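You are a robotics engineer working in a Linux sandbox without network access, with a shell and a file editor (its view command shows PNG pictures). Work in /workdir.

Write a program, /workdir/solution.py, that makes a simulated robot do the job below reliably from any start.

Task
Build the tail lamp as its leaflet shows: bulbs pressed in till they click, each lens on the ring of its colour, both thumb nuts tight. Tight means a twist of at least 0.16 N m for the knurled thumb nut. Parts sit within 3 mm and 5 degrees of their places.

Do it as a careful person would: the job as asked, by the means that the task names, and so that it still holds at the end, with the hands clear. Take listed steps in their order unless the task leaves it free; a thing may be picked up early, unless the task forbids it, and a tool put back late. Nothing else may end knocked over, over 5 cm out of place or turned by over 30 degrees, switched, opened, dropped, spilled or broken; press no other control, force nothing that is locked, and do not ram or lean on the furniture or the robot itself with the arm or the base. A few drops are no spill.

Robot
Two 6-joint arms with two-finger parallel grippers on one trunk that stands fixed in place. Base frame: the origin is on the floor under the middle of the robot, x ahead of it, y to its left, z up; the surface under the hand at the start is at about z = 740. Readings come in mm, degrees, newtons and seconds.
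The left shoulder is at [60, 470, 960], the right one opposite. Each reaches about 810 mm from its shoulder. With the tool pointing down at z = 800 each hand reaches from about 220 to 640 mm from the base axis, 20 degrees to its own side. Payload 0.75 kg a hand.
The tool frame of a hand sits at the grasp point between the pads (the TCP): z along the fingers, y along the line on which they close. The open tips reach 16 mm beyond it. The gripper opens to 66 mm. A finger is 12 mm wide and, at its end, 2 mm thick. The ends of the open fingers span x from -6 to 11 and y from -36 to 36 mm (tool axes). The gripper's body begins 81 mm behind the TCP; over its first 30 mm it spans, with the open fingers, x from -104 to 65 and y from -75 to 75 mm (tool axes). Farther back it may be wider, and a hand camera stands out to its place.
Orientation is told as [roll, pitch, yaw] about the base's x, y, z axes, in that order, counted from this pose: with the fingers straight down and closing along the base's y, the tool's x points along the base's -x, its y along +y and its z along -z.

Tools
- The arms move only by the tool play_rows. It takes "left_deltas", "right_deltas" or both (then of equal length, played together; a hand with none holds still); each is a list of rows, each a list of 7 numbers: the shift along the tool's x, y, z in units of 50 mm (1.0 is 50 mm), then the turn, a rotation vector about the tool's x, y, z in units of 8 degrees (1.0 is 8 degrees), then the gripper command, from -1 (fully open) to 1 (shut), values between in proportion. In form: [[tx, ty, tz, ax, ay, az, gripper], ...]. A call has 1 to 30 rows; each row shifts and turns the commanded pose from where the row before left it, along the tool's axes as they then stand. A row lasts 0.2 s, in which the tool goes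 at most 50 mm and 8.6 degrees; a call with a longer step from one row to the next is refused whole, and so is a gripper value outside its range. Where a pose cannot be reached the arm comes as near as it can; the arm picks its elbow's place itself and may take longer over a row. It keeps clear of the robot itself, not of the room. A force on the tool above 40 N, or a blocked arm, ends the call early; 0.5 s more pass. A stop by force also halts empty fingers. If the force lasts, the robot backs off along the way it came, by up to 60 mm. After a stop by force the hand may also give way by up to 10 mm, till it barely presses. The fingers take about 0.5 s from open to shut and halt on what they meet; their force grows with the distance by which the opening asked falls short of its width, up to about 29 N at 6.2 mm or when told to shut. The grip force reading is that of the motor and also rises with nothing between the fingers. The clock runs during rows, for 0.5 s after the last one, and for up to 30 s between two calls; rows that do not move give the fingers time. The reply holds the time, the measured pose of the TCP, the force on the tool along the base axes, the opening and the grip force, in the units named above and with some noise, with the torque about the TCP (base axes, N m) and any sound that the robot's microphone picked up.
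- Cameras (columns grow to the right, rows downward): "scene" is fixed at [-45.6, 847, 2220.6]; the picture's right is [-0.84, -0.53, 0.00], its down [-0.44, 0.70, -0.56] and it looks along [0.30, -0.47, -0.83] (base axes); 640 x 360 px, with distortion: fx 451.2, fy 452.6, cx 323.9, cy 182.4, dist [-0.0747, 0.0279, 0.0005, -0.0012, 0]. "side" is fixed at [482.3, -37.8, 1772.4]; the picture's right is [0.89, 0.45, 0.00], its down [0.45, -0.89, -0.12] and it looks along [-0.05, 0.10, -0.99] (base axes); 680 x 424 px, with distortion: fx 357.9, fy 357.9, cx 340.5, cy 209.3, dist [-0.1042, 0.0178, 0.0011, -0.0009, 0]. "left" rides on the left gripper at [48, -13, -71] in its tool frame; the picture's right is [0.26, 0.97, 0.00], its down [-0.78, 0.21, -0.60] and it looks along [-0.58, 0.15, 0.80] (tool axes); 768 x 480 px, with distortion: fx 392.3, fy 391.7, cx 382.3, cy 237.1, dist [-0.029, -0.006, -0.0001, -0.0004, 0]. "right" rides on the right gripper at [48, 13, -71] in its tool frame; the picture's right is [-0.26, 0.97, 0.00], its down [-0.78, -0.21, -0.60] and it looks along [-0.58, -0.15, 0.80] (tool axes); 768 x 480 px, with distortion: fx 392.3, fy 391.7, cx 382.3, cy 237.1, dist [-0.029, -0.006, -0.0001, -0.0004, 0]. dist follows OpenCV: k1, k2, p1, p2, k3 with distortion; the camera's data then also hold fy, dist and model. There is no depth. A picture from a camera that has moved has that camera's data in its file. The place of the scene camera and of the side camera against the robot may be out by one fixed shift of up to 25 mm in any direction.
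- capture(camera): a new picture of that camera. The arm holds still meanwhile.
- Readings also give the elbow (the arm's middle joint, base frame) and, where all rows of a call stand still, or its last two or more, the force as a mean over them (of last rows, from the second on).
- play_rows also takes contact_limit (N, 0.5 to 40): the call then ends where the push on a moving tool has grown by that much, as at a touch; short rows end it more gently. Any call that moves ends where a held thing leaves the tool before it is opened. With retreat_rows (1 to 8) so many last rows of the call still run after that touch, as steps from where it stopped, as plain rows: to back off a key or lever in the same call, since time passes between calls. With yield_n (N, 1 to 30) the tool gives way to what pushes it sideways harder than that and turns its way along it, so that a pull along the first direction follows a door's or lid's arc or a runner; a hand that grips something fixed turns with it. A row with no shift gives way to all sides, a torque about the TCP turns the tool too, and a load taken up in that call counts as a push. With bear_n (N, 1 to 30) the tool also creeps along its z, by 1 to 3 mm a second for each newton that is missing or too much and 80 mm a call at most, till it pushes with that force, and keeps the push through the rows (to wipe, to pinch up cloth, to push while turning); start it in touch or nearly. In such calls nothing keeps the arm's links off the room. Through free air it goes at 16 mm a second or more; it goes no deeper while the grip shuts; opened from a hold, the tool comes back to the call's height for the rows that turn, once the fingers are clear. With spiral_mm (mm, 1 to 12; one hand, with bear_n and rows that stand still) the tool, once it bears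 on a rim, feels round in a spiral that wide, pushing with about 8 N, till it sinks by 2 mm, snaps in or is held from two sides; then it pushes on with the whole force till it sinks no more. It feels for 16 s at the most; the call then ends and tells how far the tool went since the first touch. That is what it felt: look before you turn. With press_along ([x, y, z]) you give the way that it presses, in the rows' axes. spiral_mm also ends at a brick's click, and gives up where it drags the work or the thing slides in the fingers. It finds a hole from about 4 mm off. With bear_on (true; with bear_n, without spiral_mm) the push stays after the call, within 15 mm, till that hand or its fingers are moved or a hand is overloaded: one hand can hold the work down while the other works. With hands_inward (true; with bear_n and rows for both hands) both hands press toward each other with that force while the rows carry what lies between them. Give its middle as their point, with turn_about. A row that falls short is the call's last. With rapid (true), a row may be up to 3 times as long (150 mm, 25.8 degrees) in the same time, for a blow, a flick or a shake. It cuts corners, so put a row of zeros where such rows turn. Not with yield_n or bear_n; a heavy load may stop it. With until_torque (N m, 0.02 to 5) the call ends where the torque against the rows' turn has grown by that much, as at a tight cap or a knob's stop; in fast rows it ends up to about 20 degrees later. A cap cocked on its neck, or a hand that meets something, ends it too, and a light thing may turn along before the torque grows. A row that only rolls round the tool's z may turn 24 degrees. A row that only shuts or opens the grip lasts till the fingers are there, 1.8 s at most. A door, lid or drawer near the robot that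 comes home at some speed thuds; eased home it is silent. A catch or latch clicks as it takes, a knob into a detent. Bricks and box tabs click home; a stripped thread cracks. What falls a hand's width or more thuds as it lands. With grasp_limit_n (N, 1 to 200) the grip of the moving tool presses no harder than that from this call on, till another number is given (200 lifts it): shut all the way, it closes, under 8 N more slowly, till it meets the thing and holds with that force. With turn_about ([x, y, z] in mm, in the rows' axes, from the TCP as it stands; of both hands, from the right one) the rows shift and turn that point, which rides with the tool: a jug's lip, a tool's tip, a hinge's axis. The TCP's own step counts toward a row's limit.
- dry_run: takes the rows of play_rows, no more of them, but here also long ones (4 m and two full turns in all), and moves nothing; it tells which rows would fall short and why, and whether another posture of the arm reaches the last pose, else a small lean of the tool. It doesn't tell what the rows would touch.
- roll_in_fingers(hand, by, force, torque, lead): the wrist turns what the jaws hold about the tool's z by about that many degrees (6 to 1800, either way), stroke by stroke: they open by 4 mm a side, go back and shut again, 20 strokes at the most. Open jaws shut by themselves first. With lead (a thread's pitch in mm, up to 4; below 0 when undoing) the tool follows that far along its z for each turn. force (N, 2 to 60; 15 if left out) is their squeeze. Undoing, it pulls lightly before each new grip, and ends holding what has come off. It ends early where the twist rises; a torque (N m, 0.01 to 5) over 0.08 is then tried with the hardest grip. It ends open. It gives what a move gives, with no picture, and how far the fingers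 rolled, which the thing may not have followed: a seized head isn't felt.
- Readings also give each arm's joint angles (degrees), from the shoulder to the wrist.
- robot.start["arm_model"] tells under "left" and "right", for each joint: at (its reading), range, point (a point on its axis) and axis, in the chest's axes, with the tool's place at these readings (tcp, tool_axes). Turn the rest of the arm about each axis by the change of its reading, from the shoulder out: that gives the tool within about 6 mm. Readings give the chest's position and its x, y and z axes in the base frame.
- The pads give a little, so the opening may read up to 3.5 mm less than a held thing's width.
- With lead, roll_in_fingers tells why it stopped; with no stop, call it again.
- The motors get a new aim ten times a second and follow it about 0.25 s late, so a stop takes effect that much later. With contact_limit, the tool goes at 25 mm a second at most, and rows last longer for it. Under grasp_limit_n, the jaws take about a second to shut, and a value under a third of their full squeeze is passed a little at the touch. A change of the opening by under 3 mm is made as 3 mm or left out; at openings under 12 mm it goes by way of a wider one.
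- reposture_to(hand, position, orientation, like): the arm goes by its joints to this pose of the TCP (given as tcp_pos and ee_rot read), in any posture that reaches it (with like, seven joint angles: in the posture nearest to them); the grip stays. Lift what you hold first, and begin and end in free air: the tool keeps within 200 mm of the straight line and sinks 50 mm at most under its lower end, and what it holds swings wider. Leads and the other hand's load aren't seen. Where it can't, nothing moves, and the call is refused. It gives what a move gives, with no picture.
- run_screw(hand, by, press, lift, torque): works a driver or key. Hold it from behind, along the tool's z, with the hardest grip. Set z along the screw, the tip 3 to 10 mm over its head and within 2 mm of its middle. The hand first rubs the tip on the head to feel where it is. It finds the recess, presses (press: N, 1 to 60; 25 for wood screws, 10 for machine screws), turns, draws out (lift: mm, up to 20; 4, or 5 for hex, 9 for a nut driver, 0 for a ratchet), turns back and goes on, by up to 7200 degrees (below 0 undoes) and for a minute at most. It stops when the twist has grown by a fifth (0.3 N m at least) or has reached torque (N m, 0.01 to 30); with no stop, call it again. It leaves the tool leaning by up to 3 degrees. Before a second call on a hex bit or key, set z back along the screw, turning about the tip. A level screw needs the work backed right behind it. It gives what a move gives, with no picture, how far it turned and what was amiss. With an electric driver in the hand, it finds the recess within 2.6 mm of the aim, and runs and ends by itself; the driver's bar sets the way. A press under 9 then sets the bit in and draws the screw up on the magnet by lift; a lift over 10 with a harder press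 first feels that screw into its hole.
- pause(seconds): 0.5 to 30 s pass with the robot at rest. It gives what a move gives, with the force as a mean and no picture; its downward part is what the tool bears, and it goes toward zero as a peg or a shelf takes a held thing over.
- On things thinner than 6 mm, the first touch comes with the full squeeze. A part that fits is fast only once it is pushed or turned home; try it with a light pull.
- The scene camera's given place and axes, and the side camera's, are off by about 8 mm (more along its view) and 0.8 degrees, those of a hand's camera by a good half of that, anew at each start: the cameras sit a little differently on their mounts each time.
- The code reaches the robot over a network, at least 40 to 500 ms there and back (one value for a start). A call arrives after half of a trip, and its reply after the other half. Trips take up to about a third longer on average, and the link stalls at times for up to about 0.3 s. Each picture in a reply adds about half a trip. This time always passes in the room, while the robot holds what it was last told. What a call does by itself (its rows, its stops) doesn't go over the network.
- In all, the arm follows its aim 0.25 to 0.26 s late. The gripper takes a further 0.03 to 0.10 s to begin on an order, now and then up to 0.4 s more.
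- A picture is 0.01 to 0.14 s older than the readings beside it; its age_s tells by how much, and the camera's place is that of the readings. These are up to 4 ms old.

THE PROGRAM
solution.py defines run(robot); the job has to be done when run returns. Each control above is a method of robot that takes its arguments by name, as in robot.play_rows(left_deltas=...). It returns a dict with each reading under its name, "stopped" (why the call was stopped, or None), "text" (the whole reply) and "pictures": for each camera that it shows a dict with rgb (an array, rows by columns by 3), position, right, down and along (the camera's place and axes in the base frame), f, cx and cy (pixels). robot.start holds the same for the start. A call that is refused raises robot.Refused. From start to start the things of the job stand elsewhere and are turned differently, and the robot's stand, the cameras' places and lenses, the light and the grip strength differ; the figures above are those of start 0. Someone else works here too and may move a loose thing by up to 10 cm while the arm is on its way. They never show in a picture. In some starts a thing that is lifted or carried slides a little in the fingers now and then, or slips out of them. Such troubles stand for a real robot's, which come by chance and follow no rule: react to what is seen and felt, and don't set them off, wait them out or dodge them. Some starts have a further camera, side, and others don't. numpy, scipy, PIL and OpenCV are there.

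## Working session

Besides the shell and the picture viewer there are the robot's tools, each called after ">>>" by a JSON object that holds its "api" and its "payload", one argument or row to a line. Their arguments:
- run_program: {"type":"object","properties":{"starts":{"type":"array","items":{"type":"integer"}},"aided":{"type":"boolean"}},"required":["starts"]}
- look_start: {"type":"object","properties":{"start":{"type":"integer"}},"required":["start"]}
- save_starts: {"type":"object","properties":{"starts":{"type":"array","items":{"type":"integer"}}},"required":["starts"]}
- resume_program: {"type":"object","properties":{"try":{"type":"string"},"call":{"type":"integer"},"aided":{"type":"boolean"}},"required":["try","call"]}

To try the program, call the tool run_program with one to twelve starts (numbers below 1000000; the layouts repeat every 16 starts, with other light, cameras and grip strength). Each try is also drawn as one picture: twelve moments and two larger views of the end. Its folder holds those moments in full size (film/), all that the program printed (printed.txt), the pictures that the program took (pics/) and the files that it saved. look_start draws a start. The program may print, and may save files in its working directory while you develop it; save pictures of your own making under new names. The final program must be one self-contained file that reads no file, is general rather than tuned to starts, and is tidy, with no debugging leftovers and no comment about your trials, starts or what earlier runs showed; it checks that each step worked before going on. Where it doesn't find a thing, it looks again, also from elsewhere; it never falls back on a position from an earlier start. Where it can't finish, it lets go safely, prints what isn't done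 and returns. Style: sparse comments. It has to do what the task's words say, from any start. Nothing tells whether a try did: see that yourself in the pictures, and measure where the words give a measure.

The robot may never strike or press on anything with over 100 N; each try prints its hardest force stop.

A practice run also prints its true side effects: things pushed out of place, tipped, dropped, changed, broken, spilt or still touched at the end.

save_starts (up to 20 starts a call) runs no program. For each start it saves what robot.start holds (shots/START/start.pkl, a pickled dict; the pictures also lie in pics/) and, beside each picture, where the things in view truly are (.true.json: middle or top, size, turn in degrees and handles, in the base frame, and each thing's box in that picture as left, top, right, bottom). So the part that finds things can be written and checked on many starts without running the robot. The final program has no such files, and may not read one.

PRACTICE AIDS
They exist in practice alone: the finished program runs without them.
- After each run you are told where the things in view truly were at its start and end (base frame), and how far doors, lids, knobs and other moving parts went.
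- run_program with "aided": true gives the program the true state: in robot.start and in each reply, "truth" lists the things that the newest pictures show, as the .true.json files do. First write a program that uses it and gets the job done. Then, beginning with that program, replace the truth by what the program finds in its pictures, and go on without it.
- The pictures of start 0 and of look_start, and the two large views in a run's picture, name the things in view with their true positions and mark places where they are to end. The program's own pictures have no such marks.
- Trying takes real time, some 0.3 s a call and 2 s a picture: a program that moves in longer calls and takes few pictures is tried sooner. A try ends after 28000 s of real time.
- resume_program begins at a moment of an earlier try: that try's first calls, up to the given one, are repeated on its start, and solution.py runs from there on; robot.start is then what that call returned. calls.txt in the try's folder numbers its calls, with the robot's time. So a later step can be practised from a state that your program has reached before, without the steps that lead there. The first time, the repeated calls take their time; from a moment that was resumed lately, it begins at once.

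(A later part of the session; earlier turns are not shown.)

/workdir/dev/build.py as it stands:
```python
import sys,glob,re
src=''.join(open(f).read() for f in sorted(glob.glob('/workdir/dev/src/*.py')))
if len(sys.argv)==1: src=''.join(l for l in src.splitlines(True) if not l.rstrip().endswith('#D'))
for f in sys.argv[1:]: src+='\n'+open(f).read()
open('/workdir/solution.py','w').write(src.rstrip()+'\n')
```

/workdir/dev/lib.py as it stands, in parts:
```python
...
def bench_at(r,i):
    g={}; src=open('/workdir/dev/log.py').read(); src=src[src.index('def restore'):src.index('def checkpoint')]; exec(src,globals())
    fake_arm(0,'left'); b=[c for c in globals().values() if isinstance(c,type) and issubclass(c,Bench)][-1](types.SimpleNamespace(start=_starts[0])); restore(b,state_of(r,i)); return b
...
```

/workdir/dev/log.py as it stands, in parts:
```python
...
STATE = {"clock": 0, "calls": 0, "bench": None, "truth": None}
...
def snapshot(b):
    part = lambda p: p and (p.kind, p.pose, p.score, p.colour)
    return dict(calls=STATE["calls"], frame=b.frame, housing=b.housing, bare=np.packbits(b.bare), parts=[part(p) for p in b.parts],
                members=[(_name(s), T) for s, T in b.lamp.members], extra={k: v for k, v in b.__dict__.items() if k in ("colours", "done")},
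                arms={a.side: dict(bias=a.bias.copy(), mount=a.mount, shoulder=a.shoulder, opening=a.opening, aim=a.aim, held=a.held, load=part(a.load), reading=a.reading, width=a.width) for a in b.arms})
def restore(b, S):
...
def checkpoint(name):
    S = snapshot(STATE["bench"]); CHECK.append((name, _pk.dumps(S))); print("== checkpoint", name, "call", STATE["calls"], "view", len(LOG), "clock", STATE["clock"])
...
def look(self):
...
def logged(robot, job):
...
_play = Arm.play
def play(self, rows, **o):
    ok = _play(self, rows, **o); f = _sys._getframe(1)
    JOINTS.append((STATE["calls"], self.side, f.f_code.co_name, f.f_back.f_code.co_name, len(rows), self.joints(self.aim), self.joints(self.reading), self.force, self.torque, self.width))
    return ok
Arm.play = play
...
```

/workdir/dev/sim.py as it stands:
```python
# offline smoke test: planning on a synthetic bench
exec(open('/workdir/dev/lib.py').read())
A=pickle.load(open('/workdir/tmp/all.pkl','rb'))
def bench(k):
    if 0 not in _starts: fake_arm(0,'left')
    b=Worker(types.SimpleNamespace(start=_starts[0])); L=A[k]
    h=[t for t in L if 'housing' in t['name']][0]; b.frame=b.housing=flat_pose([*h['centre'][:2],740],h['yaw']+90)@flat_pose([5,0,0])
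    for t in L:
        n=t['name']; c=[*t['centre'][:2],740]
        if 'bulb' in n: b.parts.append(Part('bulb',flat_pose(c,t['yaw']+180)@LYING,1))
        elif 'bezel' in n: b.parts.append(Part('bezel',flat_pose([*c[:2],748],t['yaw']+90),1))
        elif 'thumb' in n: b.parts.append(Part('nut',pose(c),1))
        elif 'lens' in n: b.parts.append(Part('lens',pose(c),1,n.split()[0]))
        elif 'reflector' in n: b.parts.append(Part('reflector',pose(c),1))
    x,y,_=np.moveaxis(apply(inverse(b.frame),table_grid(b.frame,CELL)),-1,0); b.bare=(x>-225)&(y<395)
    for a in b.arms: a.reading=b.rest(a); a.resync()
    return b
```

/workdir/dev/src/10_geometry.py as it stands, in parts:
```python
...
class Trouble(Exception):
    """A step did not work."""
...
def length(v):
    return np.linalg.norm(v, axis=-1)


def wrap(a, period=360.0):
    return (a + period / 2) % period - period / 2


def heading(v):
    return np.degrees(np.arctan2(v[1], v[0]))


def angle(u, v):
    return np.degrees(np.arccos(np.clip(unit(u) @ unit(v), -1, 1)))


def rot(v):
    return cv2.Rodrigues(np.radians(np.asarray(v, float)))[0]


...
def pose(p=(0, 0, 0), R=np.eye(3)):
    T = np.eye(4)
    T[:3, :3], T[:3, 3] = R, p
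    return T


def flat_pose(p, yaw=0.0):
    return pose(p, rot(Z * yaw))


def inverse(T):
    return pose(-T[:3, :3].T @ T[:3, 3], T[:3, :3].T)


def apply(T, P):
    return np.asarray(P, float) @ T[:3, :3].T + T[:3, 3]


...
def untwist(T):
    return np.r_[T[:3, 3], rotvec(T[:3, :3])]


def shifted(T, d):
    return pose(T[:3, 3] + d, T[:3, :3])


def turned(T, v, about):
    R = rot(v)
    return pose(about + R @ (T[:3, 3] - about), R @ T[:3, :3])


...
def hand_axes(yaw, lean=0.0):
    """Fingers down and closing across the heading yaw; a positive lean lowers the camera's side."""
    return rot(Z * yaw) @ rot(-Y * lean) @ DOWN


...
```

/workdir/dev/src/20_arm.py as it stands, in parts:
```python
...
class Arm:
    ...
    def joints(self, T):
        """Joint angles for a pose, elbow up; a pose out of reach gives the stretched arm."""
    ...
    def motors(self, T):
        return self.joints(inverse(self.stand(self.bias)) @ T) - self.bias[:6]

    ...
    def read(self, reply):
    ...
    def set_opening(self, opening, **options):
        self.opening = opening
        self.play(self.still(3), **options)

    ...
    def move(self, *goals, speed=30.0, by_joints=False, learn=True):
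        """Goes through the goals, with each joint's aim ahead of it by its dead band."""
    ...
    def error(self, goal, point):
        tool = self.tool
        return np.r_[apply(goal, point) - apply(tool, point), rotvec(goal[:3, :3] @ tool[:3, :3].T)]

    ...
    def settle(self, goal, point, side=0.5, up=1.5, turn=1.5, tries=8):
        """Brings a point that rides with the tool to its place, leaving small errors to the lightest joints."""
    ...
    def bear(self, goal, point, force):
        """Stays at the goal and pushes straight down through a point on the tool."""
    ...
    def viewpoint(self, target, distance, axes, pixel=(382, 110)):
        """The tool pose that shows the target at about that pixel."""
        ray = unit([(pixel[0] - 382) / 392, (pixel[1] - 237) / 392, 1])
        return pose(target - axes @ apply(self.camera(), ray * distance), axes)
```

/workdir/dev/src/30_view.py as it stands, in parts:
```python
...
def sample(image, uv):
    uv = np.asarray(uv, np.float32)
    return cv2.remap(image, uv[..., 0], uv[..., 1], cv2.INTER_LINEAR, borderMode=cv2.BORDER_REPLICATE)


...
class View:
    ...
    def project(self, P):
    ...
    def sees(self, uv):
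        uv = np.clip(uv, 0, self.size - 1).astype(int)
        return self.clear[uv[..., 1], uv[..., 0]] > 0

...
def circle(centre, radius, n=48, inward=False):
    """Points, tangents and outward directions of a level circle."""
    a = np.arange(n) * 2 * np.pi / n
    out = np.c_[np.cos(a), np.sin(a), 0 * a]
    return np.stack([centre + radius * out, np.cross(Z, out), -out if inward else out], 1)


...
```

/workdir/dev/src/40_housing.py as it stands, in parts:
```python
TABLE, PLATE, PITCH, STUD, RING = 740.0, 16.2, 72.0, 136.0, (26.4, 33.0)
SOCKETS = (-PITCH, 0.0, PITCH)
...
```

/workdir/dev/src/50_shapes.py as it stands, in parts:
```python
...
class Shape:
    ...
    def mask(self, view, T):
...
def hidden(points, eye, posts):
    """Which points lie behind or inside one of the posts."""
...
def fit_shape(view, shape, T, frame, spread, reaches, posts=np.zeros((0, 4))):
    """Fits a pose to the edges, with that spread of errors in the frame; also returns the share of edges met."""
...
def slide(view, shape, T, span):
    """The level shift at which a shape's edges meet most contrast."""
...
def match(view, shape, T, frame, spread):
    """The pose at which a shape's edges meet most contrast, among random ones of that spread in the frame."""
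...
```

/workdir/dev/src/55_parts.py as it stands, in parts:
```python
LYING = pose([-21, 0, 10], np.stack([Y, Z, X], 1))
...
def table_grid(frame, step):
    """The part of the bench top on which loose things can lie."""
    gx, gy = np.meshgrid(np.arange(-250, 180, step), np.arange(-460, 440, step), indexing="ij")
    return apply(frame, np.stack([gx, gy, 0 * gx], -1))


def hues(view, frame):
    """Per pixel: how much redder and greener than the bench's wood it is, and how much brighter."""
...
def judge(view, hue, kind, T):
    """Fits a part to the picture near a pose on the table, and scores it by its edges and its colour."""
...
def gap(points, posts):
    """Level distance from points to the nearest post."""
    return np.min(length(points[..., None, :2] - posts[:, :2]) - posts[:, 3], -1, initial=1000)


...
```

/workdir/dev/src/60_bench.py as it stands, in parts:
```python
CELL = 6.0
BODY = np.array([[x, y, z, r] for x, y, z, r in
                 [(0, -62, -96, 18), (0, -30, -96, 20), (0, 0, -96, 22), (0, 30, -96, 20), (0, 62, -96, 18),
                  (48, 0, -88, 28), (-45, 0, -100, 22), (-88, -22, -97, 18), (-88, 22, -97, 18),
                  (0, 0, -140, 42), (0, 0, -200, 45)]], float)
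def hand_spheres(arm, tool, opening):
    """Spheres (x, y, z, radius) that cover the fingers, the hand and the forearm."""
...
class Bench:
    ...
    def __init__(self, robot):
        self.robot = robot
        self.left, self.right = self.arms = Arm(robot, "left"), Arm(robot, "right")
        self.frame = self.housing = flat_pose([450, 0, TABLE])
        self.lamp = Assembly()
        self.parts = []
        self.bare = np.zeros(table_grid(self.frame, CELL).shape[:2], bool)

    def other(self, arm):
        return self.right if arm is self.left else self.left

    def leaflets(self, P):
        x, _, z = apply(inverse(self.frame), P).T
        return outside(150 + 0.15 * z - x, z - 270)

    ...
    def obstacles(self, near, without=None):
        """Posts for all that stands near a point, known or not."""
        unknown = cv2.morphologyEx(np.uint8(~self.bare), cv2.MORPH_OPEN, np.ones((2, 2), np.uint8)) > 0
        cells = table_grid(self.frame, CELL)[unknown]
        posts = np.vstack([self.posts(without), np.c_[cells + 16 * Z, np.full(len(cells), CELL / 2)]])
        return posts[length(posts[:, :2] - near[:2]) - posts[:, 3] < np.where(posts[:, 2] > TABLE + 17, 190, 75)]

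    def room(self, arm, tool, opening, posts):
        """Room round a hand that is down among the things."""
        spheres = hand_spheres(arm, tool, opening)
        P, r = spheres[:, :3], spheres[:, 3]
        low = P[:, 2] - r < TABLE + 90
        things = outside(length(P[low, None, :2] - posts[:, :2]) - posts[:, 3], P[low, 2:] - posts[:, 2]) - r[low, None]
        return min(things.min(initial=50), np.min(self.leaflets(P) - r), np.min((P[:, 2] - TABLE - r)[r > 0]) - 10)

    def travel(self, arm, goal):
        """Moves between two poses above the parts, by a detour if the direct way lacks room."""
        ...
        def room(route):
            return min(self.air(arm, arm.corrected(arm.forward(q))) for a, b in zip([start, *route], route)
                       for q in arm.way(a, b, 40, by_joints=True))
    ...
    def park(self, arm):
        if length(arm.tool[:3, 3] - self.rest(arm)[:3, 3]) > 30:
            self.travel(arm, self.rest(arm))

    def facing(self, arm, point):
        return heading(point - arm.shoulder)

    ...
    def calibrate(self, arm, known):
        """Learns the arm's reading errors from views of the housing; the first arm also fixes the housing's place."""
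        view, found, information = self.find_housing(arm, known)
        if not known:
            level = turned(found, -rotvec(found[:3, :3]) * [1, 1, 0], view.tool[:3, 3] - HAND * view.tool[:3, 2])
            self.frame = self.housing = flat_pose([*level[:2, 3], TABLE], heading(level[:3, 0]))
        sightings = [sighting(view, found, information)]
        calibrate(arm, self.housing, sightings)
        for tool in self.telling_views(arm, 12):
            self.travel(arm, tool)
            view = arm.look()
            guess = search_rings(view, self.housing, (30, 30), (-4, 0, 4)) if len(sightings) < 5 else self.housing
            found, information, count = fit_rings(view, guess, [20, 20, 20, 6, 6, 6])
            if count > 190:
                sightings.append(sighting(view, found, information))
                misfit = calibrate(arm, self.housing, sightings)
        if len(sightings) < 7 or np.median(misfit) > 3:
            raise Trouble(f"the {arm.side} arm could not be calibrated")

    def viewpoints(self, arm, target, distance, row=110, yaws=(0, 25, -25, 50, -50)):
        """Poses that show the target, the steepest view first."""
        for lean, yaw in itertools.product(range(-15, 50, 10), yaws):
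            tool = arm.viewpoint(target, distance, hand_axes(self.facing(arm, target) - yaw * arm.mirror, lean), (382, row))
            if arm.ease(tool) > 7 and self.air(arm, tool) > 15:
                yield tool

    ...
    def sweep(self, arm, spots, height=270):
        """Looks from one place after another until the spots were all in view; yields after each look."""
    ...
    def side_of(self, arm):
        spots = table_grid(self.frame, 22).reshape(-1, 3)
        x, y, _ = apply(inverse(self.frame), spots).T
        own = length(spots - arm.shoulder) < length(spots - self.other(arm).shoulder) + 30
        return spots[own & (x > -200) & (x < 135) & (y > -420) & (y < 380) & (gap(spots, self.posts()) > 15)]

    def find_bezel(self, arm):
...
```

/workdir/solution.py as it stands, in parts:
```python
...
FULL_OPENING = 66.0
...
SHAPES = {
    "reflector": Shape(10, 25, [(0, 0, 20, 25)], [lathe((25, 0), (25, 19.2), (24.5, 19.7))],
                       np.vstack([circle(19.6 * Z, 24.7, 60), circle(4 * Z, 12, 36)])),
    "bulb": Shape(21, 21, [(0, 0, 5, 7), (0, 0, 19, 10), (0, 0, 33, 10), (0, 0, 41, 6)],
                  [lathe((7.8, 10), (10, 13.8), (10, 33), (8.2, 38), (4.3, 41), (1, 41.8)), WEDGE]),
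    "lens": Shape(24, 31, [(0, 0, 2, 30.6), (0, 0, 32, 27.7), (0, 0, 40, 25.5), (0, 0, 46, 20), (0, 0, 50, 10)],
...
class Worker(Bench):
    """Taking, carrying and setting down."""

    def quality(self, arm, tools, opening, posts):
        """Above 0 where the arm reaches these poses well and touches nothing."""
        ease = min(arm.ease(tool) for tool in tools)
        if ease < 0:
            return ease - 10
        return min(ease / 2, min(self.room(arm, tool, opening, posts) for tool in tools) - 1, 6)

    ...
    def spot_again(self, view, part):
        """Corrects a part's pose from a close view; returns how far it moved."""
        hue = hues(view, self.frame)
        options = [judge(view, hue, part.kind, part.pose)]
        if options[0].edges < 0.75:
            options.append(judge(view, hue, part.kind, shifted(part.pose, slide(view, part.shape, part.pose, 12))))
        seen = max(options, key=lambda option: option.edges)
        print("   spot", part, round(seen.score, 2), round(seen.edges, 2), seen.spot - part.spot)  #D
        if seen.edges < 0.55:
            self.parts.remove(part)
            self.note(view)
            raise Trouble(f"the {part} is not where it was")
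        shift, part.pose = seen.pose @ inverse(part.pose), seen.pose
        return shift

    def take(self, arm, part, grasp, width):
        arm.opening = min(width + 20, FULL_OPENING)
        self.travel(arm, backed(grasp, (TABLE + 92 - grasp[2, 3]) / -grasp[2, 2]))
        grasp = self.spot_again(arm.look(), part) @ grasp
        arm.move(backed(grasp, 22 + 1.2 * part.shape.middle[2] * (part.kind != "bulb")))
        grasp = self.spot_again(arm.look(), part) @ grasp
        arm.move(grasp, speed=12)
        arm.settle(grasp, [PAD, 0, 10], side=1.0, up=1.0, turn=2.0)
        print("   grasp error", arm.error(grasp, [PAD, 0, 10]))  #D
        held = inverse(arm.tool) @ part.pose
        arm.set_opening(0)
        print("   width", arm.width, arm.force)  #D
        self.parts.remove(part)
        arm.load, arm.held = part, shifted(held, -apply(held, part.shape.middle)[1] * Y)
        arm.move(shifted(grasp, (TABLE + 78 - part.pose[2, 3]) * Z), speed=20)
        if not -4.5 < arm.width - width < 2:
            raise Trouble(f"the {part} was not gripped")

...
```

```bash
cd /workdir; cat > dev/src/70_skills.py <<'E'
PAD = 3.5
WALLS = {"reflector": (4, 20), "lens": (12, 32), "nut": (2.5, 14.5), "bulb": (26, 42)}
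WIDTHS = {"reflector": 50, "lens": 55.4, "nut": 22, "bulb": 20, "bezel": 28.6}
WEDGE_WIDTH = 5.2
LEANS = (0, 10, -10, 20, -20, 28, 35, 42)


def upright_grasp(kind, base, yaw, lean):
    """The tool pose that holds a standing round part by its wall."""
    low, high = WALLS[kind]
    R, a = hand_axes(yaw, lean), np.radians(lean)
    middle = (low + high) / 2
    return pose(base + middle * Z - R @ [PAD, 0, 16 - (middle - low - 6 * abs(np.sin(a))) / np.cos(a)], R)


def lying_grasp(bulb, station, turn, lean):
    """The tool pose that holds a lying bulb at that distance from its tip; with no turn the camera is over the dome."""
    R, a = hand_axes(heading(-bulb.pose[:3, 2]) + turn, lean), np.radians(lean)
    return pose(apply(bulb.pose, station * Z) - R @ [PAD, 0, 16 - (8 - 6 * abs(np.sin(a))) / np.cos(a)], R)


def backed(tool, distance):
    return tool @ pose(-distance * Z)


def carried_over(T, start, end, turn):
    return turned(shifted(T, end - start), turn * Z, end)


def best(options):
    """Of tuples that begin with a quality, the best."""
    return max(options, key=lambda option: option[0], default=(-99.0, None))


class Planner(Bench):
    """Chooses grasps. A quality above 0 means that the arm reaches a pose well and touches nothing there."""

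    def quality(self, arm, tools, opening, posts):
        ease = min(arm.ease(tool) for tool in tools)
        if ease < 0:
            return ease - 10
        return min(ease / 2, min(self.room(arm, tool, opening, posts) for tool in tools) - 1, 6)

    def awkward(self, arm, tool):
        return abs(arm.motors(tool)[5]) / 150

    def best_taking(self, arm, part, tools, width):
        posts, opening = self.obstacles(part.spot, part), min(width + 20, FULL_OPENING)
        return best((self.quality(arm, [backed(tool, d) for d in (0, 20, 45, 100)], opening, posts)
                     - self.awkward(arm, tool), tool) for tool in tools)

    def best_setting(self, arm, part, tools):
        posts, opening = self.obstacles(tools[0][:3, 3], part), min(WIDTHS[part.kind] + 9, FULL_OPENING)
        return best((self.quality(arm, [tool, backed(tool, 40), shifted(tool, 25 * Z), shifted(tool, 80 * Z)], opening, posts)
                     - self.awkward(arm, tool), tool) for tool in tools)

    def grasps(self, arm, part, lean):
        if part.kind == "bulb":
            return [lying_grasp(part, 24, turn, lean) for turn in (0, 180)]
        return [upright_grasp(part.kind, part.spot, self.facing(arm, part.spot) + yaw, lean) for yaw in range(-96, 97, 16)]

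    def plan_move(self, part, base, arms, leans=LEANS, turns=range(0, 360, 15)):
        """Quality, arm, grasp and final tool pose for moving a part to a base."""
        plans = []
        for arm, lean in itertools.product(arms, leans):
            taking, grasp = self.best_taking(arm, part, self.grasps(arm, part, lean), WIDTHS[part.kind])
            if taking > -8:
                setting, target = self.best_setting(arm, part, [carried_over(grasp, part.spot, base, t) for t in turns])
                plans.append((min(taking, setting) - abs(lean) / 25, arm, grasp, target))
        return best(plans)

    def plan_bulb(self, bulb, seat):
        """Quality, the arm that takes the bulb by its wedge, that grasp, and the other hand's pose at the seat."""
        plans = []
        for giver in self.arms:
            for turn, lean in ((0, 0), (0, -12), (0, -24), (0, 12), (180, 0), (180, 12), (180, 24), (180, -12)):
                taking, grasp = self.best_taking(giver, bulb, [lying_grasp(bulb, 0.5, turn, lean)], WEDGE_WIDTH)
                for yaw, tilt in itertools.product((0, -15, 15), (20, 28, 35)) if taking > -8 else ():
                    target = upright_grasp("bulb", seat[:3, 3], heading(seat[:3, 0]) + yaw, tilt)
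                    setting = self.best_setting(self.other(giver), bulb, [target])[0]
                    flaws = turn / 180 + abs(abs(lean) - 12) / 30 + abs(yaw) / 30 + (tilt - 20) / 25
                    plans.append((min(taking, setting) - flaws, giver, grasp, target))
        return best(plans)

    def free_spots(self, part, shoulders):
        """Bare places for a part, those that suit the shoulders first."""
        grid = table_grid(self.frame, CELL)
        width = CELL * cv2.distanceTransform(np.pad(np.uint8(self.bare), 1), cv2.DIST_L2, 5)[1:-1, 1:-1]
        space = np.minimum(width, gap(grid, self.posts(part))) - part.shape.radius
        strain = sum(np.maximum(np.abs(length((grid - shoulder)[..., :2]) - 430) - 80, 0) for shoulder in shoulders)
        cost = np.where((space > 12) & (grid[..., 0] > 245), strain - 2.5 * np.minimum(space, 40), np.inf)
        while np.isfinite(cost.min()):
            spot = grid.reshape(-1, 3)[cost.argmin()]
            cost[length(grid - spot) < 35] = np.inf
            yield spot

    def plan_relay(self, part, plan):
        """Like plan_move, to a place on the bench from which the given plan works."""
        home, start, plans = part.pose, part.spot, []
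        for spot in itertools.islice(self.free_spots(part, [arm.shoulder for arm in self.arms]), 10):
            for turn in range(0, 360, 30) if part.kind == "bulb" else [0]:
                part.pose = carried_over(home, start, spot, turn)
                onward = plan(part)[0]
                part.pose = home
                if onward > max(best(plans)[0], -3):
                    turns = [turn] if part.kind == "bulb" else range(0, 360, 15)
                    quality, *move = self.plan_move(part, spot, self.arms, turns=turns)
                    plans.append((min(quality, onward), *move))
            if best(plans)[0] > 2.5:
                break
        return best(plans)

    def meeting(self, giver, held):
        """A bulb pose at which both hands hold it at ease and far from each other, and the taker's hold."""
        taker, options = self.other(giver), []
        for x, azimuth, slope, roll in itertools.product((330, 400), range(0, 360, 30), (30, 60, 90, 120), range(0, 360, 30)):
            bulb = pose([x, 0, TABLE + 220], rot(Z * azimuth) @ rot(Y * slope) @ rot(Z * roll))
            giving = bulb @ inverse(giver.held)
            if giving[2, 2] < 0.2 and giver.ease(giving) > 12:
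                for hold in (held, held @ flat_pose([0, 0, 0], 180)):
                    taking = bulb @ inverse(hold)
                    ease = min(giver.ease(giving), taker.ease(taking), taker.ease(backed(taking, 90)))
                    options.append((min(ease, 25) - 8 * max(giving[2, 2], taking[2, 2]), bulb, hold))
        for _, bulb, hold in sorted(options, key=lambda option: -option[0]):
            one, two = (hand_spheres(arm, bulb @ inverse(T), 30)[-len(BODY) - 4:] for arm, T in ((giver, giver.held), (taker, hold)))
            apart = length(one[:, None, :3] - two[:, :3]) - one[:, 3:] - two[:, 3]
            if apart.min() > 15 and min(np.min(self.leaflets(s[:, :3]) - s[:, 3]) for s in (one, two)) > 30:
                print("   meeting", _, apart.min(), bulb[:3, 3], bulb[:3, 2])  #D
                return bulb, hold
        raise Trouble("there is no place to pass the bulb")


E
cat > dev/src/75_worker.py <<'E'
ENTRY = {"reflector": 12, "bulb": 10, "lens": 20, "bezel": 16, "nut": 8}


class Worker(Planner):
    """Taking, carrying and setting down."""

    def spot_again(self, view, part):
        """Corrects a part's pose from a close view; returns how it moved."""
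        hue = hues(view, self.frame)
        options = [judge(view, hue, part.kind, part.pose)]
        if options[0].edges < 0.75:
            options.append(judge(view, hue, part.kind, shifted(part.pose, slide(view, part.shape, part.pose, 12))))
        seen = max(options, key=lambda option: option.edges)
        print("   spot", part, seen.colour, round(seen.score, 2), round(seen.edges, 2), seen.spot - part.spot)  #D
        if seen.edges < 0.55:
            self.parts.remove(part)
            raise Trouble(f"the {part} is not where it was")
        shift, part.pose = seen.pose @ inverse(part.pose), seen.pose
        return shift

    def take(self, arm, part, grasp, width):
        self.park(self.other(arm))
        arm.opening = min(width + 20, FULL_OPENING)
        self.travel(arm, backed(grasp, (TABLE + 92 - grasp[2, 3]) / -grasp[2, 2]))
        grasp = self.spot_again(arm.look(), part) @ grasp
        arm.move(backed(grasp, 22 + 1.2 * part.shape.middle[2] * (part.kind != "bulb")))
        grasp = self.spot_again(arm.look(), part) @ grasp
        arm.move(grasp, speed=12)
        arm.settle(grasp, [PAD, 0, 10], side=1.0, up=1.0, turn=2.5)
        print("   grasp error", arm.error(grasp, [PAD, 0, 10]), arm.force)  #D
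        if length(arm.error(grasp, [PAD, 0, 10])[:3]) > 3.5:
            raise Trouble(f"the fingers did not get round the {part}")
        self.close_on(arm, part, width)
        self.parts.remove(part)
        arm.move(shifted(grasp, (TABLE + 84 - part.pose[2, 3]) * Z), speed=20)

    def close_on(self, arm, part, width):
        held = inverse(arm.tool) @ part.pose
        arm.set_opening(0)
        print("   width", arm.width, arm.force)  #D
        if not -4 < arm.width - width < 2:
            arm.set_opening(min(width + 20, FULL_OPENING))
            raise Trouble(f"the {part} was not gripped")
        arm.load, arm.held = part, shifted(held, -apply(held, part.shape.middle)[1] * Y)

    def look_at_load(self, arm):
        """Measures how the load sits in the fingers; returns the view with the load hidden."""
        view, part = arm.look(), arm.load
        shape, frame = ClearBulb if part.kind == "bulb" else part.shape, view.tool @ pose([PAD, 0, 5])
        options = []
        for doubt in (1, 3):
            T = match(view, shape, view.tool @ arm.held, frame, np.array([1.5, 0.4, 1.5, 0.5, 3, 0.5]) * doubt)
            options.append(fit_shape(view, shape, T, frame, [3, 1, 3, 1, 5, 1], (1, 0.7, 0.5, 0.5))[::-1])
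            if options[-1][0] > 0.8:
                break
        share, found = best(options)
        print("   in hand", round(share, 2), untwist(inverse(arm.held) @ inverse(view.tool) @ found))  #D
        if share < 0.5:
            raise Trouble(f"the {part} does not sit well in the fingers")
        arm.held = inverse(view.tool) @ found
        view.clear &= 1 - cv2.dilate(part.shape.mask(view, found), np.ones((9, 9), np.uint8))
        return view

    def locate_lamp(self, view):
        """Corrects the housing's pose from a view, if that shows it well."""
        options = []
        for doubt in (0, 5, 12):
            spread = np.array([1, 1, 0.01, 0.01, 0.01, 0.4]) * doubt
            T = match(view, self.lamp, self.housing, self.housing, spread) if doubt else self.housing
            options.append(fit_shape(view, self.lamp, T, T, [3, 3, 0.7, 0.1, 0.1, 1.2], (2.5, 1.6, 1.2, 0.8, 0.6))[::-1])
            if options[-1][0] > 0.68:
                break
        share, found = best(options)
        print("   lamp", len(options), round(share, 2), untwist(inverse(self.housing) @ found))  #D
        if share > 0.55:
            self.housing = flat_pose([*found[:2, 3], TABLE], heading(found[:3, 0]))
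        return share > 0.55

    def pass_over(self, giver, held):
        """Hands a bulb that is held by its wedge to the other hand, which takes it by the dome."""
        self.look_at_load(giver)
        taker, bulb = self.other(giver), giver.load
        place, held = self.meeting(giver, held)
        self.travel(giver, place @ inverse(giver.held))
        self.look_at_load(giver)
        taker.opening, bulb.pose = 36, giver.carried
        self.travel(taker, backed(bulb.pose @ inverse(held), 110))
        for distance in (45, 18):
            taker.move(backed(bulb.pose @ inverse(held), distance), speed=15)
            view, frame = taker.look(), bulb.pose @ pose(21 * Z)
            T = match(view, ClearBulb, bulb.pose, frame, [1.5, 1.5, 1.5, 0.7, 0.7, 0.7])
            found, share = fit_shape(view, ClearBulb, T, frame, [3, 3, 3, 1, 1, 1], (1, 0.7, 0.5))
            print("   seen", round(share, 2), untwist(inverse(bulb.pose) @ found))  #D
            if share > 0.6:
                bulb.pose = found
        if share <= 0.6:
            raise Trouble("the bulb was not seen in the other hand")
        taker.move(bulb.pose @ inverse(held), speed=10)
        taker.settle(bulb.pose @ inverse(held), [PAD, 0, 5], side=0.9, up=1.0)
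        self.close_on(taker, bulb, WIDTHS["bulb"])
        giver.load = None
        giver.set_opening(26)
        giver.move(backed(giver.tool, 70))
        self.park(giver)

    def lower(self, arm, goal):
        """Feels its way down with the load; returns the height that is left."""
        point = arm.held[:3, 3]
        height, before = -arm.error(goal, point)[2], np.inf
        while before - height > 1.8 and height > -1.5:
            arm.move(shifted(goal, max(height - 5, -3.5) * Z), speed=4, learn=False)
            before, height = height, -arm.error(goal, point)[2]
            print("   down", -arm.error(goal, point), arm.force)  #D
        return height

    def press(self, arm, force):
        point = arm.held[:3, 3]
        arm.bear(arm.tool, point, force)

    def insert(self, arm, target, seat):
        """Brings the load down to a seat of the housing; returns the seat as the load is turned."""
        kind, entry = arm.load.kind, ENTRY[arm.load.kind]
        yaw = heading((inverse(self.housing) @ target @ arm.held)[:3, 0])
        seat = flat_pose(seat, 180 * round(yaw / 180) if kind == "bulb" else yaw)

        def goal(height):
            return shifted(self.housing @ seat, height * Z) @ inverse(arm.held)
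        self.travel(arm, arm.viewpoint(apply(self.housing, seat[:3, 3]), 230, target[:3, :3], (382, 60)))
        if not self.locate_lamp(self.look_at_load(arm)):
            raise Trouble("the housing was not seen")
        arm.move(goal(70))
        for _ in range(5):
            arm.move(goal(entry + 9), speed=15)
            self.locate_lamp(self.look_at_load(arm))
            arm.move(goal(entry + 3.5), speed=5)
            arm.settle(goal(entry + 3.5), arm.held[:3, 3])
            print("   entry", arm.error(goal(entry + 3.5), arm.held[:3, 3]), arm.force)  #D
            if self.lower(arm, goal(0)) < (6.5 if kind == "bulb" else 3):
                return seat
        raise Trouble(f"the {arm.load} did not go in")

    def click_in(self, arm):
        """Presses ever harder on the bulb until it clicks."""
        start, point = arm.tool, arm.held[:3, 3]
        arm.heard = ""
        for force in range(6, 31, 3):
            arm.bear(shifted(start, (arm.tool - start)[2, 3] * Z), point, force)
            print("   press", force, -arm.error(start, point), arm.force)  #D
            if "snap" in arm.heard or "click" in arm.heard:
                break
        arm.bear(arm.tool, point, 1)
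        return "snap" in arm.heard or "click" in arm.heard

    def let_go(self, arm):
        arm.load = None
        arm.set_opening(min(arm.width + 11, FULL_OPENING))
        tool = arm.tool
        arm.move(backed(tool, 40), shifted(backed(tool, 40), (TABLE + 100 - backed(tool, 40)[2, 3]) * Z), speed=18)

    def put_down(self, arm, target):
        """Sets the load on the bench."""
        part = arm.load
        self.travel(arm, shifted(target, 84 * Z))
        self.look_at_load(arm)
        T = target @ arm.held
        if part.kind == "bulb":
            part.pose = flat_pose([*apply(T, part.shape.middle)[:2], TABLE], heading(T[:3, 2])) @ LYING
            goal = shifted(target, (TABLE + 10 - apply(T, part.shape.middle)[2]) * Z)
        else:
            part.pose = flat_pose([*T[:2, 3], TABLE], heading(T[:3, 0]))
            goal = part.pose @ inverse(arm.held)
        arm.move(shifted(goal, 6 * Z), speed=15)
        self.lower(arm, goal)
        self.parts.append(part)
        self.let_go(arm)


E
cat > dev/src/80_job.py <<'E'
class Job(Worker):
    """The steps of the leaflet."""

    def survey(self):
        self.park(self.right)
        for arm in self.arms:
            self.calibrate(arm, arm is self.right)
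            if arm is self.left:
                self.find_bezel(arm)
            for _ in self.sweep(arm, self.side_of(arm)):
                pass
            self.park(arm)

    def choose(self, kind, plan, colour=None):
        """A part of that kind with a plan for it; one that lies badly is first moved on the bench."""
        parts = [part for part in self.parts if part.kind == kind and part.colour == colour]
        if not parts:
            raise Trouble(f"no {kind} was found")
        plans = [(*plan(part), part) for part in parts]
        print("   plans", [(round(float(p[0]), 1), round(p[-1].score, 2)) for p in plans])  #D
        quality, *chosen = best((p[0] - 20 * max(0.7 - p[-1].score, 0), *p[1:]) for p in plans)
        if quality < 0:
            relay, *move = best((*self.plan_relay(part, plan), part) for part in parts)
            print("   relay", relay, [getattr(m, "side", None) or m[:3, 3] for m in move[:-1] if m is not None])  #D
            if relay > max(quality + 1, -3):
                arm, grasp, target, part = move
                self.take(arm, part, grasp, WIDTHS[kind])
                self.put_down(arm, target)
                quality, *chosen = *plan(part), part
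        if quality < -3:
            raise Trouble(f"no {kind} can be reached")
        return chosen

    def check_seated(self, arm, shape, seat):
        self.lamp.members.append((shape, seat))
        view = arm.look()
        self.locate_lamp(view)
        T = self.housing @ seat
        found, share = fit_shape(view, shape, T, T, [2, 2, 2, 1, 1, 0.01], (2, 1.2, 0.8))
        print("   seated", round(share, 2), untwist(inverse(T) @ found))  #D

    def fit_round(self, kind, y, colour=None):
        seat = np.array([0, y, 16.0])
        arm, grasp, target, part = self.choose(
            kind, lambda part: self.plan_move(part, apply(self.housing, seat), self.arms), colour)
        print("  ", arm.side, "lean", angle(grasp[:3, 2], -Z), "yaw", heading(-target[:3, 0]))  #D
        self.take(arm, part, grasp, WIDTHS[kind])
        seat = self.insert(arm, target, seat)
        self.let_go(arm)
        self.check_seated(arm, part.shape, seat)

    def fit_bulb(self, y):
        seat = np.array([0, y, 18.0])
        giver, grasp, target, bulb = self.choose("bulb", lambda bulb: self.plan_bulb(bulb, self.housing @ pose(seat)))
        arm = self.other(giver)
        self.take(giver, bulb, grasp, WEDGE_WIDTH)
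        self.pass_over(giver, inverse(target) @ self.housing @ pose(seat))
        seat = self.insert(arm, target, seat)
        clicked = self.click_in(arm)
        self.let_go(arm)
        self.check_seated(arm, bulb.shape, seat)
        if not clicked:
            raise Trouble("the bulb did not click")


E
python - <<'E'
p='/workdir/dev/src/60_bench.py'; s=open(p).read()
s=s.replace('''        self.parts = []
''','''        self.parts = []
        self.paint = {y: [] for y in SOCKETS}
''')
s=s.replace('''                misfit = calibrate(arm, self.housing, sightings)
''','''                misfit = calibrate(arm, self.housing, sightings)
                for y, colours in self.paint.items():
                    uv = view.project(apply(found, circle([0, y, PLATE], np.mean(RING))[:, 0]))
                    colours.extend(sample(view.rgb, uv[None])[0, view.sees(uv)])
''')
s=s.replace('''    def viewpoints(self''','''    def ring_colours(self):
        """The colour of the ring at each socket: white has the most blue, red the least green."""
        rgb = {y: np.median(colours, 0) for y, colours in self.paint.items()}
        white = max(rgb, key=lambda y: rgb[y][2] / rgb[y][0])
        red = min(rgb, key=lambda y: rgb[y][1] / rgb[y][0])
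        return {y: "white" if y == white else "red" if y == red else "orange" for y in rgb}

    def viewpoints(self''')
open(p,'w').write(s)
p='/workdir/dev/log.py'; s=open(p).read()
s=s.replace('''extra={k: v for k, v in b.__dict__.items() if k in ("colours", "done")}''','''extra={k: ({y: [np.median(c, 0)] if c else [] for y, c in v.items()} if k == "paint" else v) for k, v in b.__dict__.items() if k in ("paint", "done")}''')
s=s.replace('''dict(bias=a.bias.copy(), mount''','''dict(bias=a.bias.copy(), trim=a.trim, mount''')
s=s.replace('''    ok = _play(self, rows, **o); f = _sys._getframe(1)''','''    q0 = self.joints(self.reading); _play(self, rows, **o); f = _sys._getframe(1)''').replace('''self.torque, self.width))
    return ok''','''self.torque, self.width, q0, self.trim, self.load and self.load.kind))''')
open(p,'w').write(s)
E
sed -i 's/b=Worker(/b=Job(/' dev/sim.py
cat > dev/p3.py <<'E'
exec(open('/workdir/dev/sim.py').read())
for k in map(int,sys.argv[1:]):
    b=bench(k); t=time.time(); out=[]
    for kind in ('reflector','bulb','lens'):
        for y,col in zip(SOCKETS[::-1],('orange','red','white')):
            seat=np.array([0,y,18. if kind=='bulb' else 16.])
            plan=(lambda p:b.plan_bulb(p,b.housing@pose(seat))) if kind=='bulb' else (lambda p:b.plan_move(p,apply(b.housing,seat),b.arms))
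            parts=[p for p in b.parts if p.kind==kind and (kind!='lens' or p.colour==col)]
            P=best((*plan(p),p) for p in parts); s=f'{P[0]:.1f}'
            if P[0]<0:
                R=best((*b.plan_relay(p,plan),p) for p in parts); s+=f'>{R[0]:.1f}'
                if R[0]>P[0]: P=R
            out.append(s); b.parts.remove(P[-1]); b.lamp.members.append((SHAPES[kind],pose(seat)))
        out.append('|')
    print(k,*out,round(time.time()-t),flush=True)
E
(python dev/p3.py 0 1 2 3 4 5 6 7 > tmp/p3a.txt 2>&1 &  python dev/p3.py 8 9 10 11 12 13 14 15 > tmp/p3b.txt 2>&1; wait); cat tmp/p3a.txt tmp/p3b.txt
```

```text
0 3.0 2.6 1.9 | -25.5>5.3 -25.5>5.0 3.8 | -25.1>5.2 2.2 4.2 | 24
1 2.6 2.2 0.8 | 5.2 5.1 -25.5>5.2 | 3.3 4.6 5.5 | 8
2 3.0 2.6 2.2 | 5.0 5.5 -99.0>-99.0 | 4.1 5.2 6.0 | 28
3 3.0 2.6 1.8 | 5.7 5.0 -99.0>-99.0 | 1.1 4.2 5.2 | 35
4 2.2 1.6 -15.3>2.5 | 5.0 5.0 0.2 | 4.3 5.2 6.0 | 6
5 3.0 3.0 1.8 | 5.0 4.8 0.1 | -25.1>6.0 2.5 4.7 | 6
6 3.0 3.0 2.6 | -25.5>5.1 -25.5>5.1 -0.4>5.0 | 5.2 -19.9>6.0 2.6 | 21
7 3.0 3.0 1.8 | 4.5 5.1 4.2 | 3.7 4.6 5.6 | 5
8 2.5 2.2 0.7 | 5.6 4.6 0.7 | 4.8 6.0 6.0 | 5
9 3.0 2.6 2.0 | 4.2 4.5 -99.0>-1.9 | 4.2 5.2 6.0 | 26
10 3.0 2.6 1.6 | 5.4 5.0 1.6 | 3.6 4.7 5.7 | 5
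11 3.0 3.0 2.6 | 5.1 4.1 5.0 | 0.8 5.1 5.4 | 6
12 1.9 0.5 -25.1>3.0 | 5.6 4.6 4.6 | 4.9 6.0 5.6 | 6
13 3.0 3.0 3.0 | 4.5 1.6 5.1 | -12.9>5.4 3.9 4.5 | 6
14 3.0 3.0 1.2 | 4.6 1.0 5.5 | -12.8>6.0 3.7 4.5 | 6
15 3.0 2.6 1.5 | 4.5 5.2 5.1 | 4.6 4.9 6.0 | 5
```

```bash
cd /workdir; cat > dev/p4.py <<'E'
exec(open('/workdir/dev/sim.py').read())
for k in map(int,sys.argv[1:]):
    b=bench(k); b.parts=[p for p in b.parts if p.kind!='reflector']
    for p in b.parts:
        if p.kind=='bulb' and b.plan_bulb(p,b.housing@pose([0,0,18]))[0]<-30:
            print(k,p.spot,round(heading(p.pose[:3,2])))
            for a in b.arms:
              for st in (0.5,24):
                for turn in (0,180):
                    print('  ',a.side,st,turn,[(lean,round(a.ease(T)),round(b.room(a,T,40,b.obstacles(p.spot,p)))) for lean in (-35,-24,-12,0,12,24,35) for T in [lying_grasp(p,st,turn,lean)]],a.motors(lying_grasp(p,st,turn,0)).round())
E
python dev/p4.py 2 3 9
```

```text
2 [247.  15. 740.] 86
   left 0.5 0 [(-35, -21, 11), (-24, -13, 18), (-12, -7, 22), (0, -5, 22), (12, -5, 22), (24, -10, 21), (35, -18, 19)] [ 69.  47.  75.  -0.  57. -25.]
   left 0.5 180 [(-35, -18, 18), (-24, -13, 21), (-12, -7, 22), (0, -5, 22), (12, -5, 22), (24, -10, 18), (35, -18, 11)] [ 69.  46.  78.  -0.  56. 155.]
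   left 24 0 [(-35, -22, 18), (-24, -13, 21), (-12, -7, 22), (0, -5, 22), (12, -5, 22), (24, -10, 21), (35, -17, 19)] [ 68.  44.  83.  -0.  54. -26.]
   left 24 180 [(-35, -16, 18), (-24, -13, 21), (-12, -7, 22), (0, -5, 22), (12, -5, 22), (24, -10, 21), (35, -18, 19)] [ 67.  43.  85.  -0.  53. 153.]
   right 0.5 0 [(-35, -22, 11), (-24, -13, 18), (-12, -7, 22), (0, -5, 22), (12, -5, 22), (24, -10, 21), (35, -18, 19)] [ 68.  44.  81.   0.  54. 162.]
   right 0.5 180 [(-35, -21, 18), (-24, -13, 21), (-12, -7, 22), (0, -5, 22), (12, -5, 22), (24, -10, 18), (35, -18, 11)] [ 68.  46.  79.   0.  56. -18.]
   right 24 0 [(-35, -22, 18), (-24, -13, 21), (-12, -7, 22), (0, -5, 22), (12, -5, 22), (24, -10, 21), (35, -17, 19)] [ 69.  48.  73.   0.  58. 163.]
   right 24 180 [(-35, -20, 18), (-24, -15, 21), (-12, -7, 22), (0, -5, 22), (12, -5, 22), (24, -10, 21), (35, -18, 19)] [ 69.  50.  71.   0.  60. -17.]
3 [612. 193. 740.] 98
   left 0.5 0 [(-35, -15, -65), (-24, -15, -58), (-12, -15, -50), (0, -15, -43), (12, -15, -37), (24, 2, -31), (35, 5, -27)] [ 28.  79.  12.  -0.  89. -54.]
   left 0.5 180 [(-35, 5, -25), (-24, 2, -29), (-12, -7, -35), (0, -15, -41), (12, -15, -48), (24, -15, -55), (35, -15, -62)] [ 28.  79.  12.  -0.  89. 126.]
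   left 24 0 [(-35, -15, -58), (-24, -15, -51), (-12, -15, -43), (0, -15, -36), (12, -1, -29), (24, 5, -24), (35, 7, -19)] [ 27.  79.  12.  -0.  89. -55.]
   left 24 180 [(-35, 7, -18), (-24, 6, -22), (-12, 0, -27), (0, -15, -34), (12, -15, -41), (24, -15, -48), (35, -15, -55)] [ 26.  79.  12.  -0.  89. 124.]
   right 0.5 0 [(-35, -15, -65), (-24, -15, -58), (-12, -15, -50), (0, -15, -43), (12, -15, -37), (24, -15, -31), (35, -15, -27)] [ 49.  79.  12.   0.  90. 131.]
   right 0.5 180 [(-35, -15, -25), (-24, -15, -29), (-12, -15, -35), (0, -15, -41), (12, -15, -48), (24, -15, -55), (35, -15, -62)] [ 49.  79.  12.   0.  90. -49.]
   right 24 0 [(-35, -15, -58), (-24, -15, -51), (-12, -15, -43), (0, -15, -36), (12, -15, -29), (24, -15, -24), (35, -15, -19)] [ 50.  79.  12.   0.  90. 132.]
   right 24 180 [(-35, -15, -18), (-24, -15, -22), (-12, -15, -27), (0, -15, -34), (12, -15, -41), (24, -15, -48), (35, -15, -55)] [ 51.  79.  12.   0.  90. -47.]
9 [ 242. -181.  740.] -66
   left 0.5 0 [(-35, -32, 8), (-24, -27, 11), (-12, -18, 12), (0, -15, 14), (12, -15, 17), (24, -21, 18), (35, -31, 18)] [  75.   79.   12.   -0.   89. -171.]
   left 0.5 180 [(-35, -31, -18), (-24, -20, 8), (-12, -15, 17), (0, -15, 14), (12, -15, 12), (24, -10, 11), (35, -18, 8)] [75. 79. 12. -0. 89.  9.]
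   left 24 0 [(-35, -22, 15), (-24, -17, 18), (-12, -15, 20), (0, -15, 22), (12, -15, 25), (24, -19, 21), (35, -29, 1)] [  74.   79.   12.   -0.   89. -172.]
   left 24 180 [(-35, -28, -21), (-24, -18, 2), (-12, -15, 25), (0, -15, 22), (12, -15, 20), (24, -10, 18), (35, -18, 15)] [74. 79. 12. -0. 89.  8.]
   right 0.5 0 [(-35, -32, 8), (-24, -27, 11), (-12, -18, 12), (0, -5, 14), (12, -5, 17), (24, -10, 18), (35, -5, 18)] [ 61.  26. 119.   0.  35. -53.]
   right 0.5 180 [(-35, -3, -18), (-24, -9, 8), (-12, -7, 17), (0, -5, 14), (12, -5, 12), (24, -10, 11), (35, -18, 8)] [ 60.  25. 120.   0.  34. 126.]
   right 24 0 [(-35, -22, 15), (-24, -17, 18), (-12, -9, 20), (0, -5, 22), (12, -5, 25), (24, -2, 21), (35, 5, 1)] [ 58.  24. 123.   0.  33. -56.]
   right 24 180 [(-35, 7, -21), (-24, 0, 2), (-12, -6, 25), (0, -5, 22), (12, -5, 20), (24, -10, 18), (35, -18, 15)] [ 57.  24. 123.   0.  33. 123.]
```

```bash
cd /workdir; python - <<'E'
p='/workdir/dev/src/70_skills.py'; s=open(p).read()
a=s.index('def lying_grasp'); b=s.index('def backed')
s=s[:a]+'''def lying_grasp(bulb, station, turn, lean, roll):
    """The tool pose that holds a lying bulb at that distance from its tip; with no turn the camera is over the dome."""
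    R, a = hand_axes(heading(-bulb.pose[:3, 2]) + turn, lean), np.radians(lean)
    depth = 8 - 6 * abs(np.sin(a)) - abs(roll) / 4
    point = apply(bulb.pose, station * Z)
    return turned(pose(point - R @ [PAD, 0, 16 - depth / np.cos(a)], R), roll * bulb.pose[:3, 2], point)


def wider(width):
    return min(width + 14, FULL_OPENING)


'''+s[b:]
s=s.replace('min(width + 20, FULL_OPENING)','wider(width)')
s=s.replace('''            return [lying_grasp(part, 24, turn, lean) for turn in (0, 180)]''','''            return [lying_grasp(part, 24, turn, lean, roll) for turn in (0, 180) for roll in (0, -14, 14)]''')
s=s.replace('''        return abs(arm.motors(tool)[5]) / 150''','''        return abs(arm.motors(tool)[5]) / 150 + 8 * abs(tool[2, 1])''')
a=s.index('        plans = []\n        for giver'); b=s.index('    def free_spots')
s=s[:a]+'''        plans = []
        for giver in self.arms:
            takings = [self.best_taking(giver, bulb, [lying_grasp(bulb, 0.5, turn, lean if turn else -lean, roll)],
                                        WEDGE_WIDTH, turn / 180 + abs(lean - 12) / 30)
                       for turn, lean, roll in itertools.product((0, 180), (0, 12, 24), (0, -14, 14))]
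            taking, grasp = best(takings)
            for yaw, lean in itertools.product((0, -15, 15), (20, 28, 35)) if taking > -8 else ():
                target = upright_grasp("bulb", seat[:3, 3], heading(seat[:3, 0]) + yaw, lean)
                setting = self.best_setting(self.other(giver), bulb, [target])[0] - abs(yaw) / 30 - (lean - 20) / 25
                plans.append((min(taking, setting) + 0.1 * (taking + setting - 12), giver, grasp, target))
        return best(plans)

'''+s[b:]
s=s.replace('''    def best_taking(self, arm, part, tools, width):''','''    def best_taking(self, arm, part, tools, width, flaw=0.0):''').replace('''                     - self.awkward(arm, tool), tool) for tool in tools)

    def best_setting''','''                     - self.awkward(arm, tool) - flaw, tool) for tool in tools)

    def best_setting''')
open(p,'w').write(s)
p='/workdir/dev/src/75_worker.py'; s=open(p).read()
s=s.replace('min(width + 20, FULL_OPENING)','wider(width)')
s=s.replace('''        arm.load, arm.held = part, shifted(held''','''        if width == WEDGE_WIDTH:
            held = held @ flat_pose([0, 0, 0], wrap(heading(held[1]), 180))
        arm.load, arm.held = part, shifted(held''')
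s=s.replace('''    def press(self, arm, force):
        point = arm.held[:3, 3]
        arm.bear(arm.tool, point, force)

''','')
open(p,'w').write(s)
E
(python dev/p3.py 0 2 5 6 > tmp/p3a.txt 2>&1 &  python dev/p3.py 3 9 13 15 > tmp/p3b.txt 2>&1; wait); cat tmp/p3a.txt tmp/p3b.txt
cat > dev/t6.py <<'E'
def job(robot):
    b = STATE["bench"] = Job(robot)
    b.survey()
    for p in b.parts: print(p, round(p.score, 2), p.spot)
    print(b.ring_colours())
    checkpoint('surveyed'); STATE['verbose'] = True
    def attempt(f, *a):
        print('##', f.__name__, a)
        f(*a)
    for y in SOCKETS[::-1]: attempt(b.fit_round, 'reflector', y)
    checkpoint('reflectors')
    for y in SOCKETS[::-1]: attempt(b.fit_bulb, y)
    checkpoint('bulbs')
    for y in SOCKETS[::-1]: attempt(b.fit_round, 'lens', y, b.ring_colours()[y])
    for a in b.arms: b.park(a)
    checkpoint('lenses')
def run(robot): logged(robot, job)
E
python dev/build.py dev/log.py dev/t6.py
```

```text
0 3.0 2.6 1.9 | -28.7>5.4 -28.6>5.3 4.3 | -25.1>5.2 2.2 4.2 | 17
2 3.0 2.6 2.2 | 4.2 5.5 3.1 | 4.1 5.2 6.0 | 5
5 3.0 3.0 1.8 | 4.8 4.7 3.3 | -25.1>6.0 2.5 4.7 | 6
6 3.0 3.0 2.6 | -28.7>5.0 -28.7>5.0 -1.1>4.9 | 5.2 -19.9>6.0 2.6 | 16
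3 3.0 2.6 1.8 | 5.6 4.9 -99.0>1.9 | 1.1 4.2 5.2 | 30
9 3.0 2.6 2.0 | 4.2 2.9 -1.4>5.1 | 4.2 5.2 6.0 | 7
13 3.0 3.0 3.0 | 4.3 1.1 5.2 | -12.9>5.4 3.9 4.5 | 5
15 3.0 2.6 1.5 | 4.3 2.9 1.9 | 4.6 4.9 6.0 | 4
```

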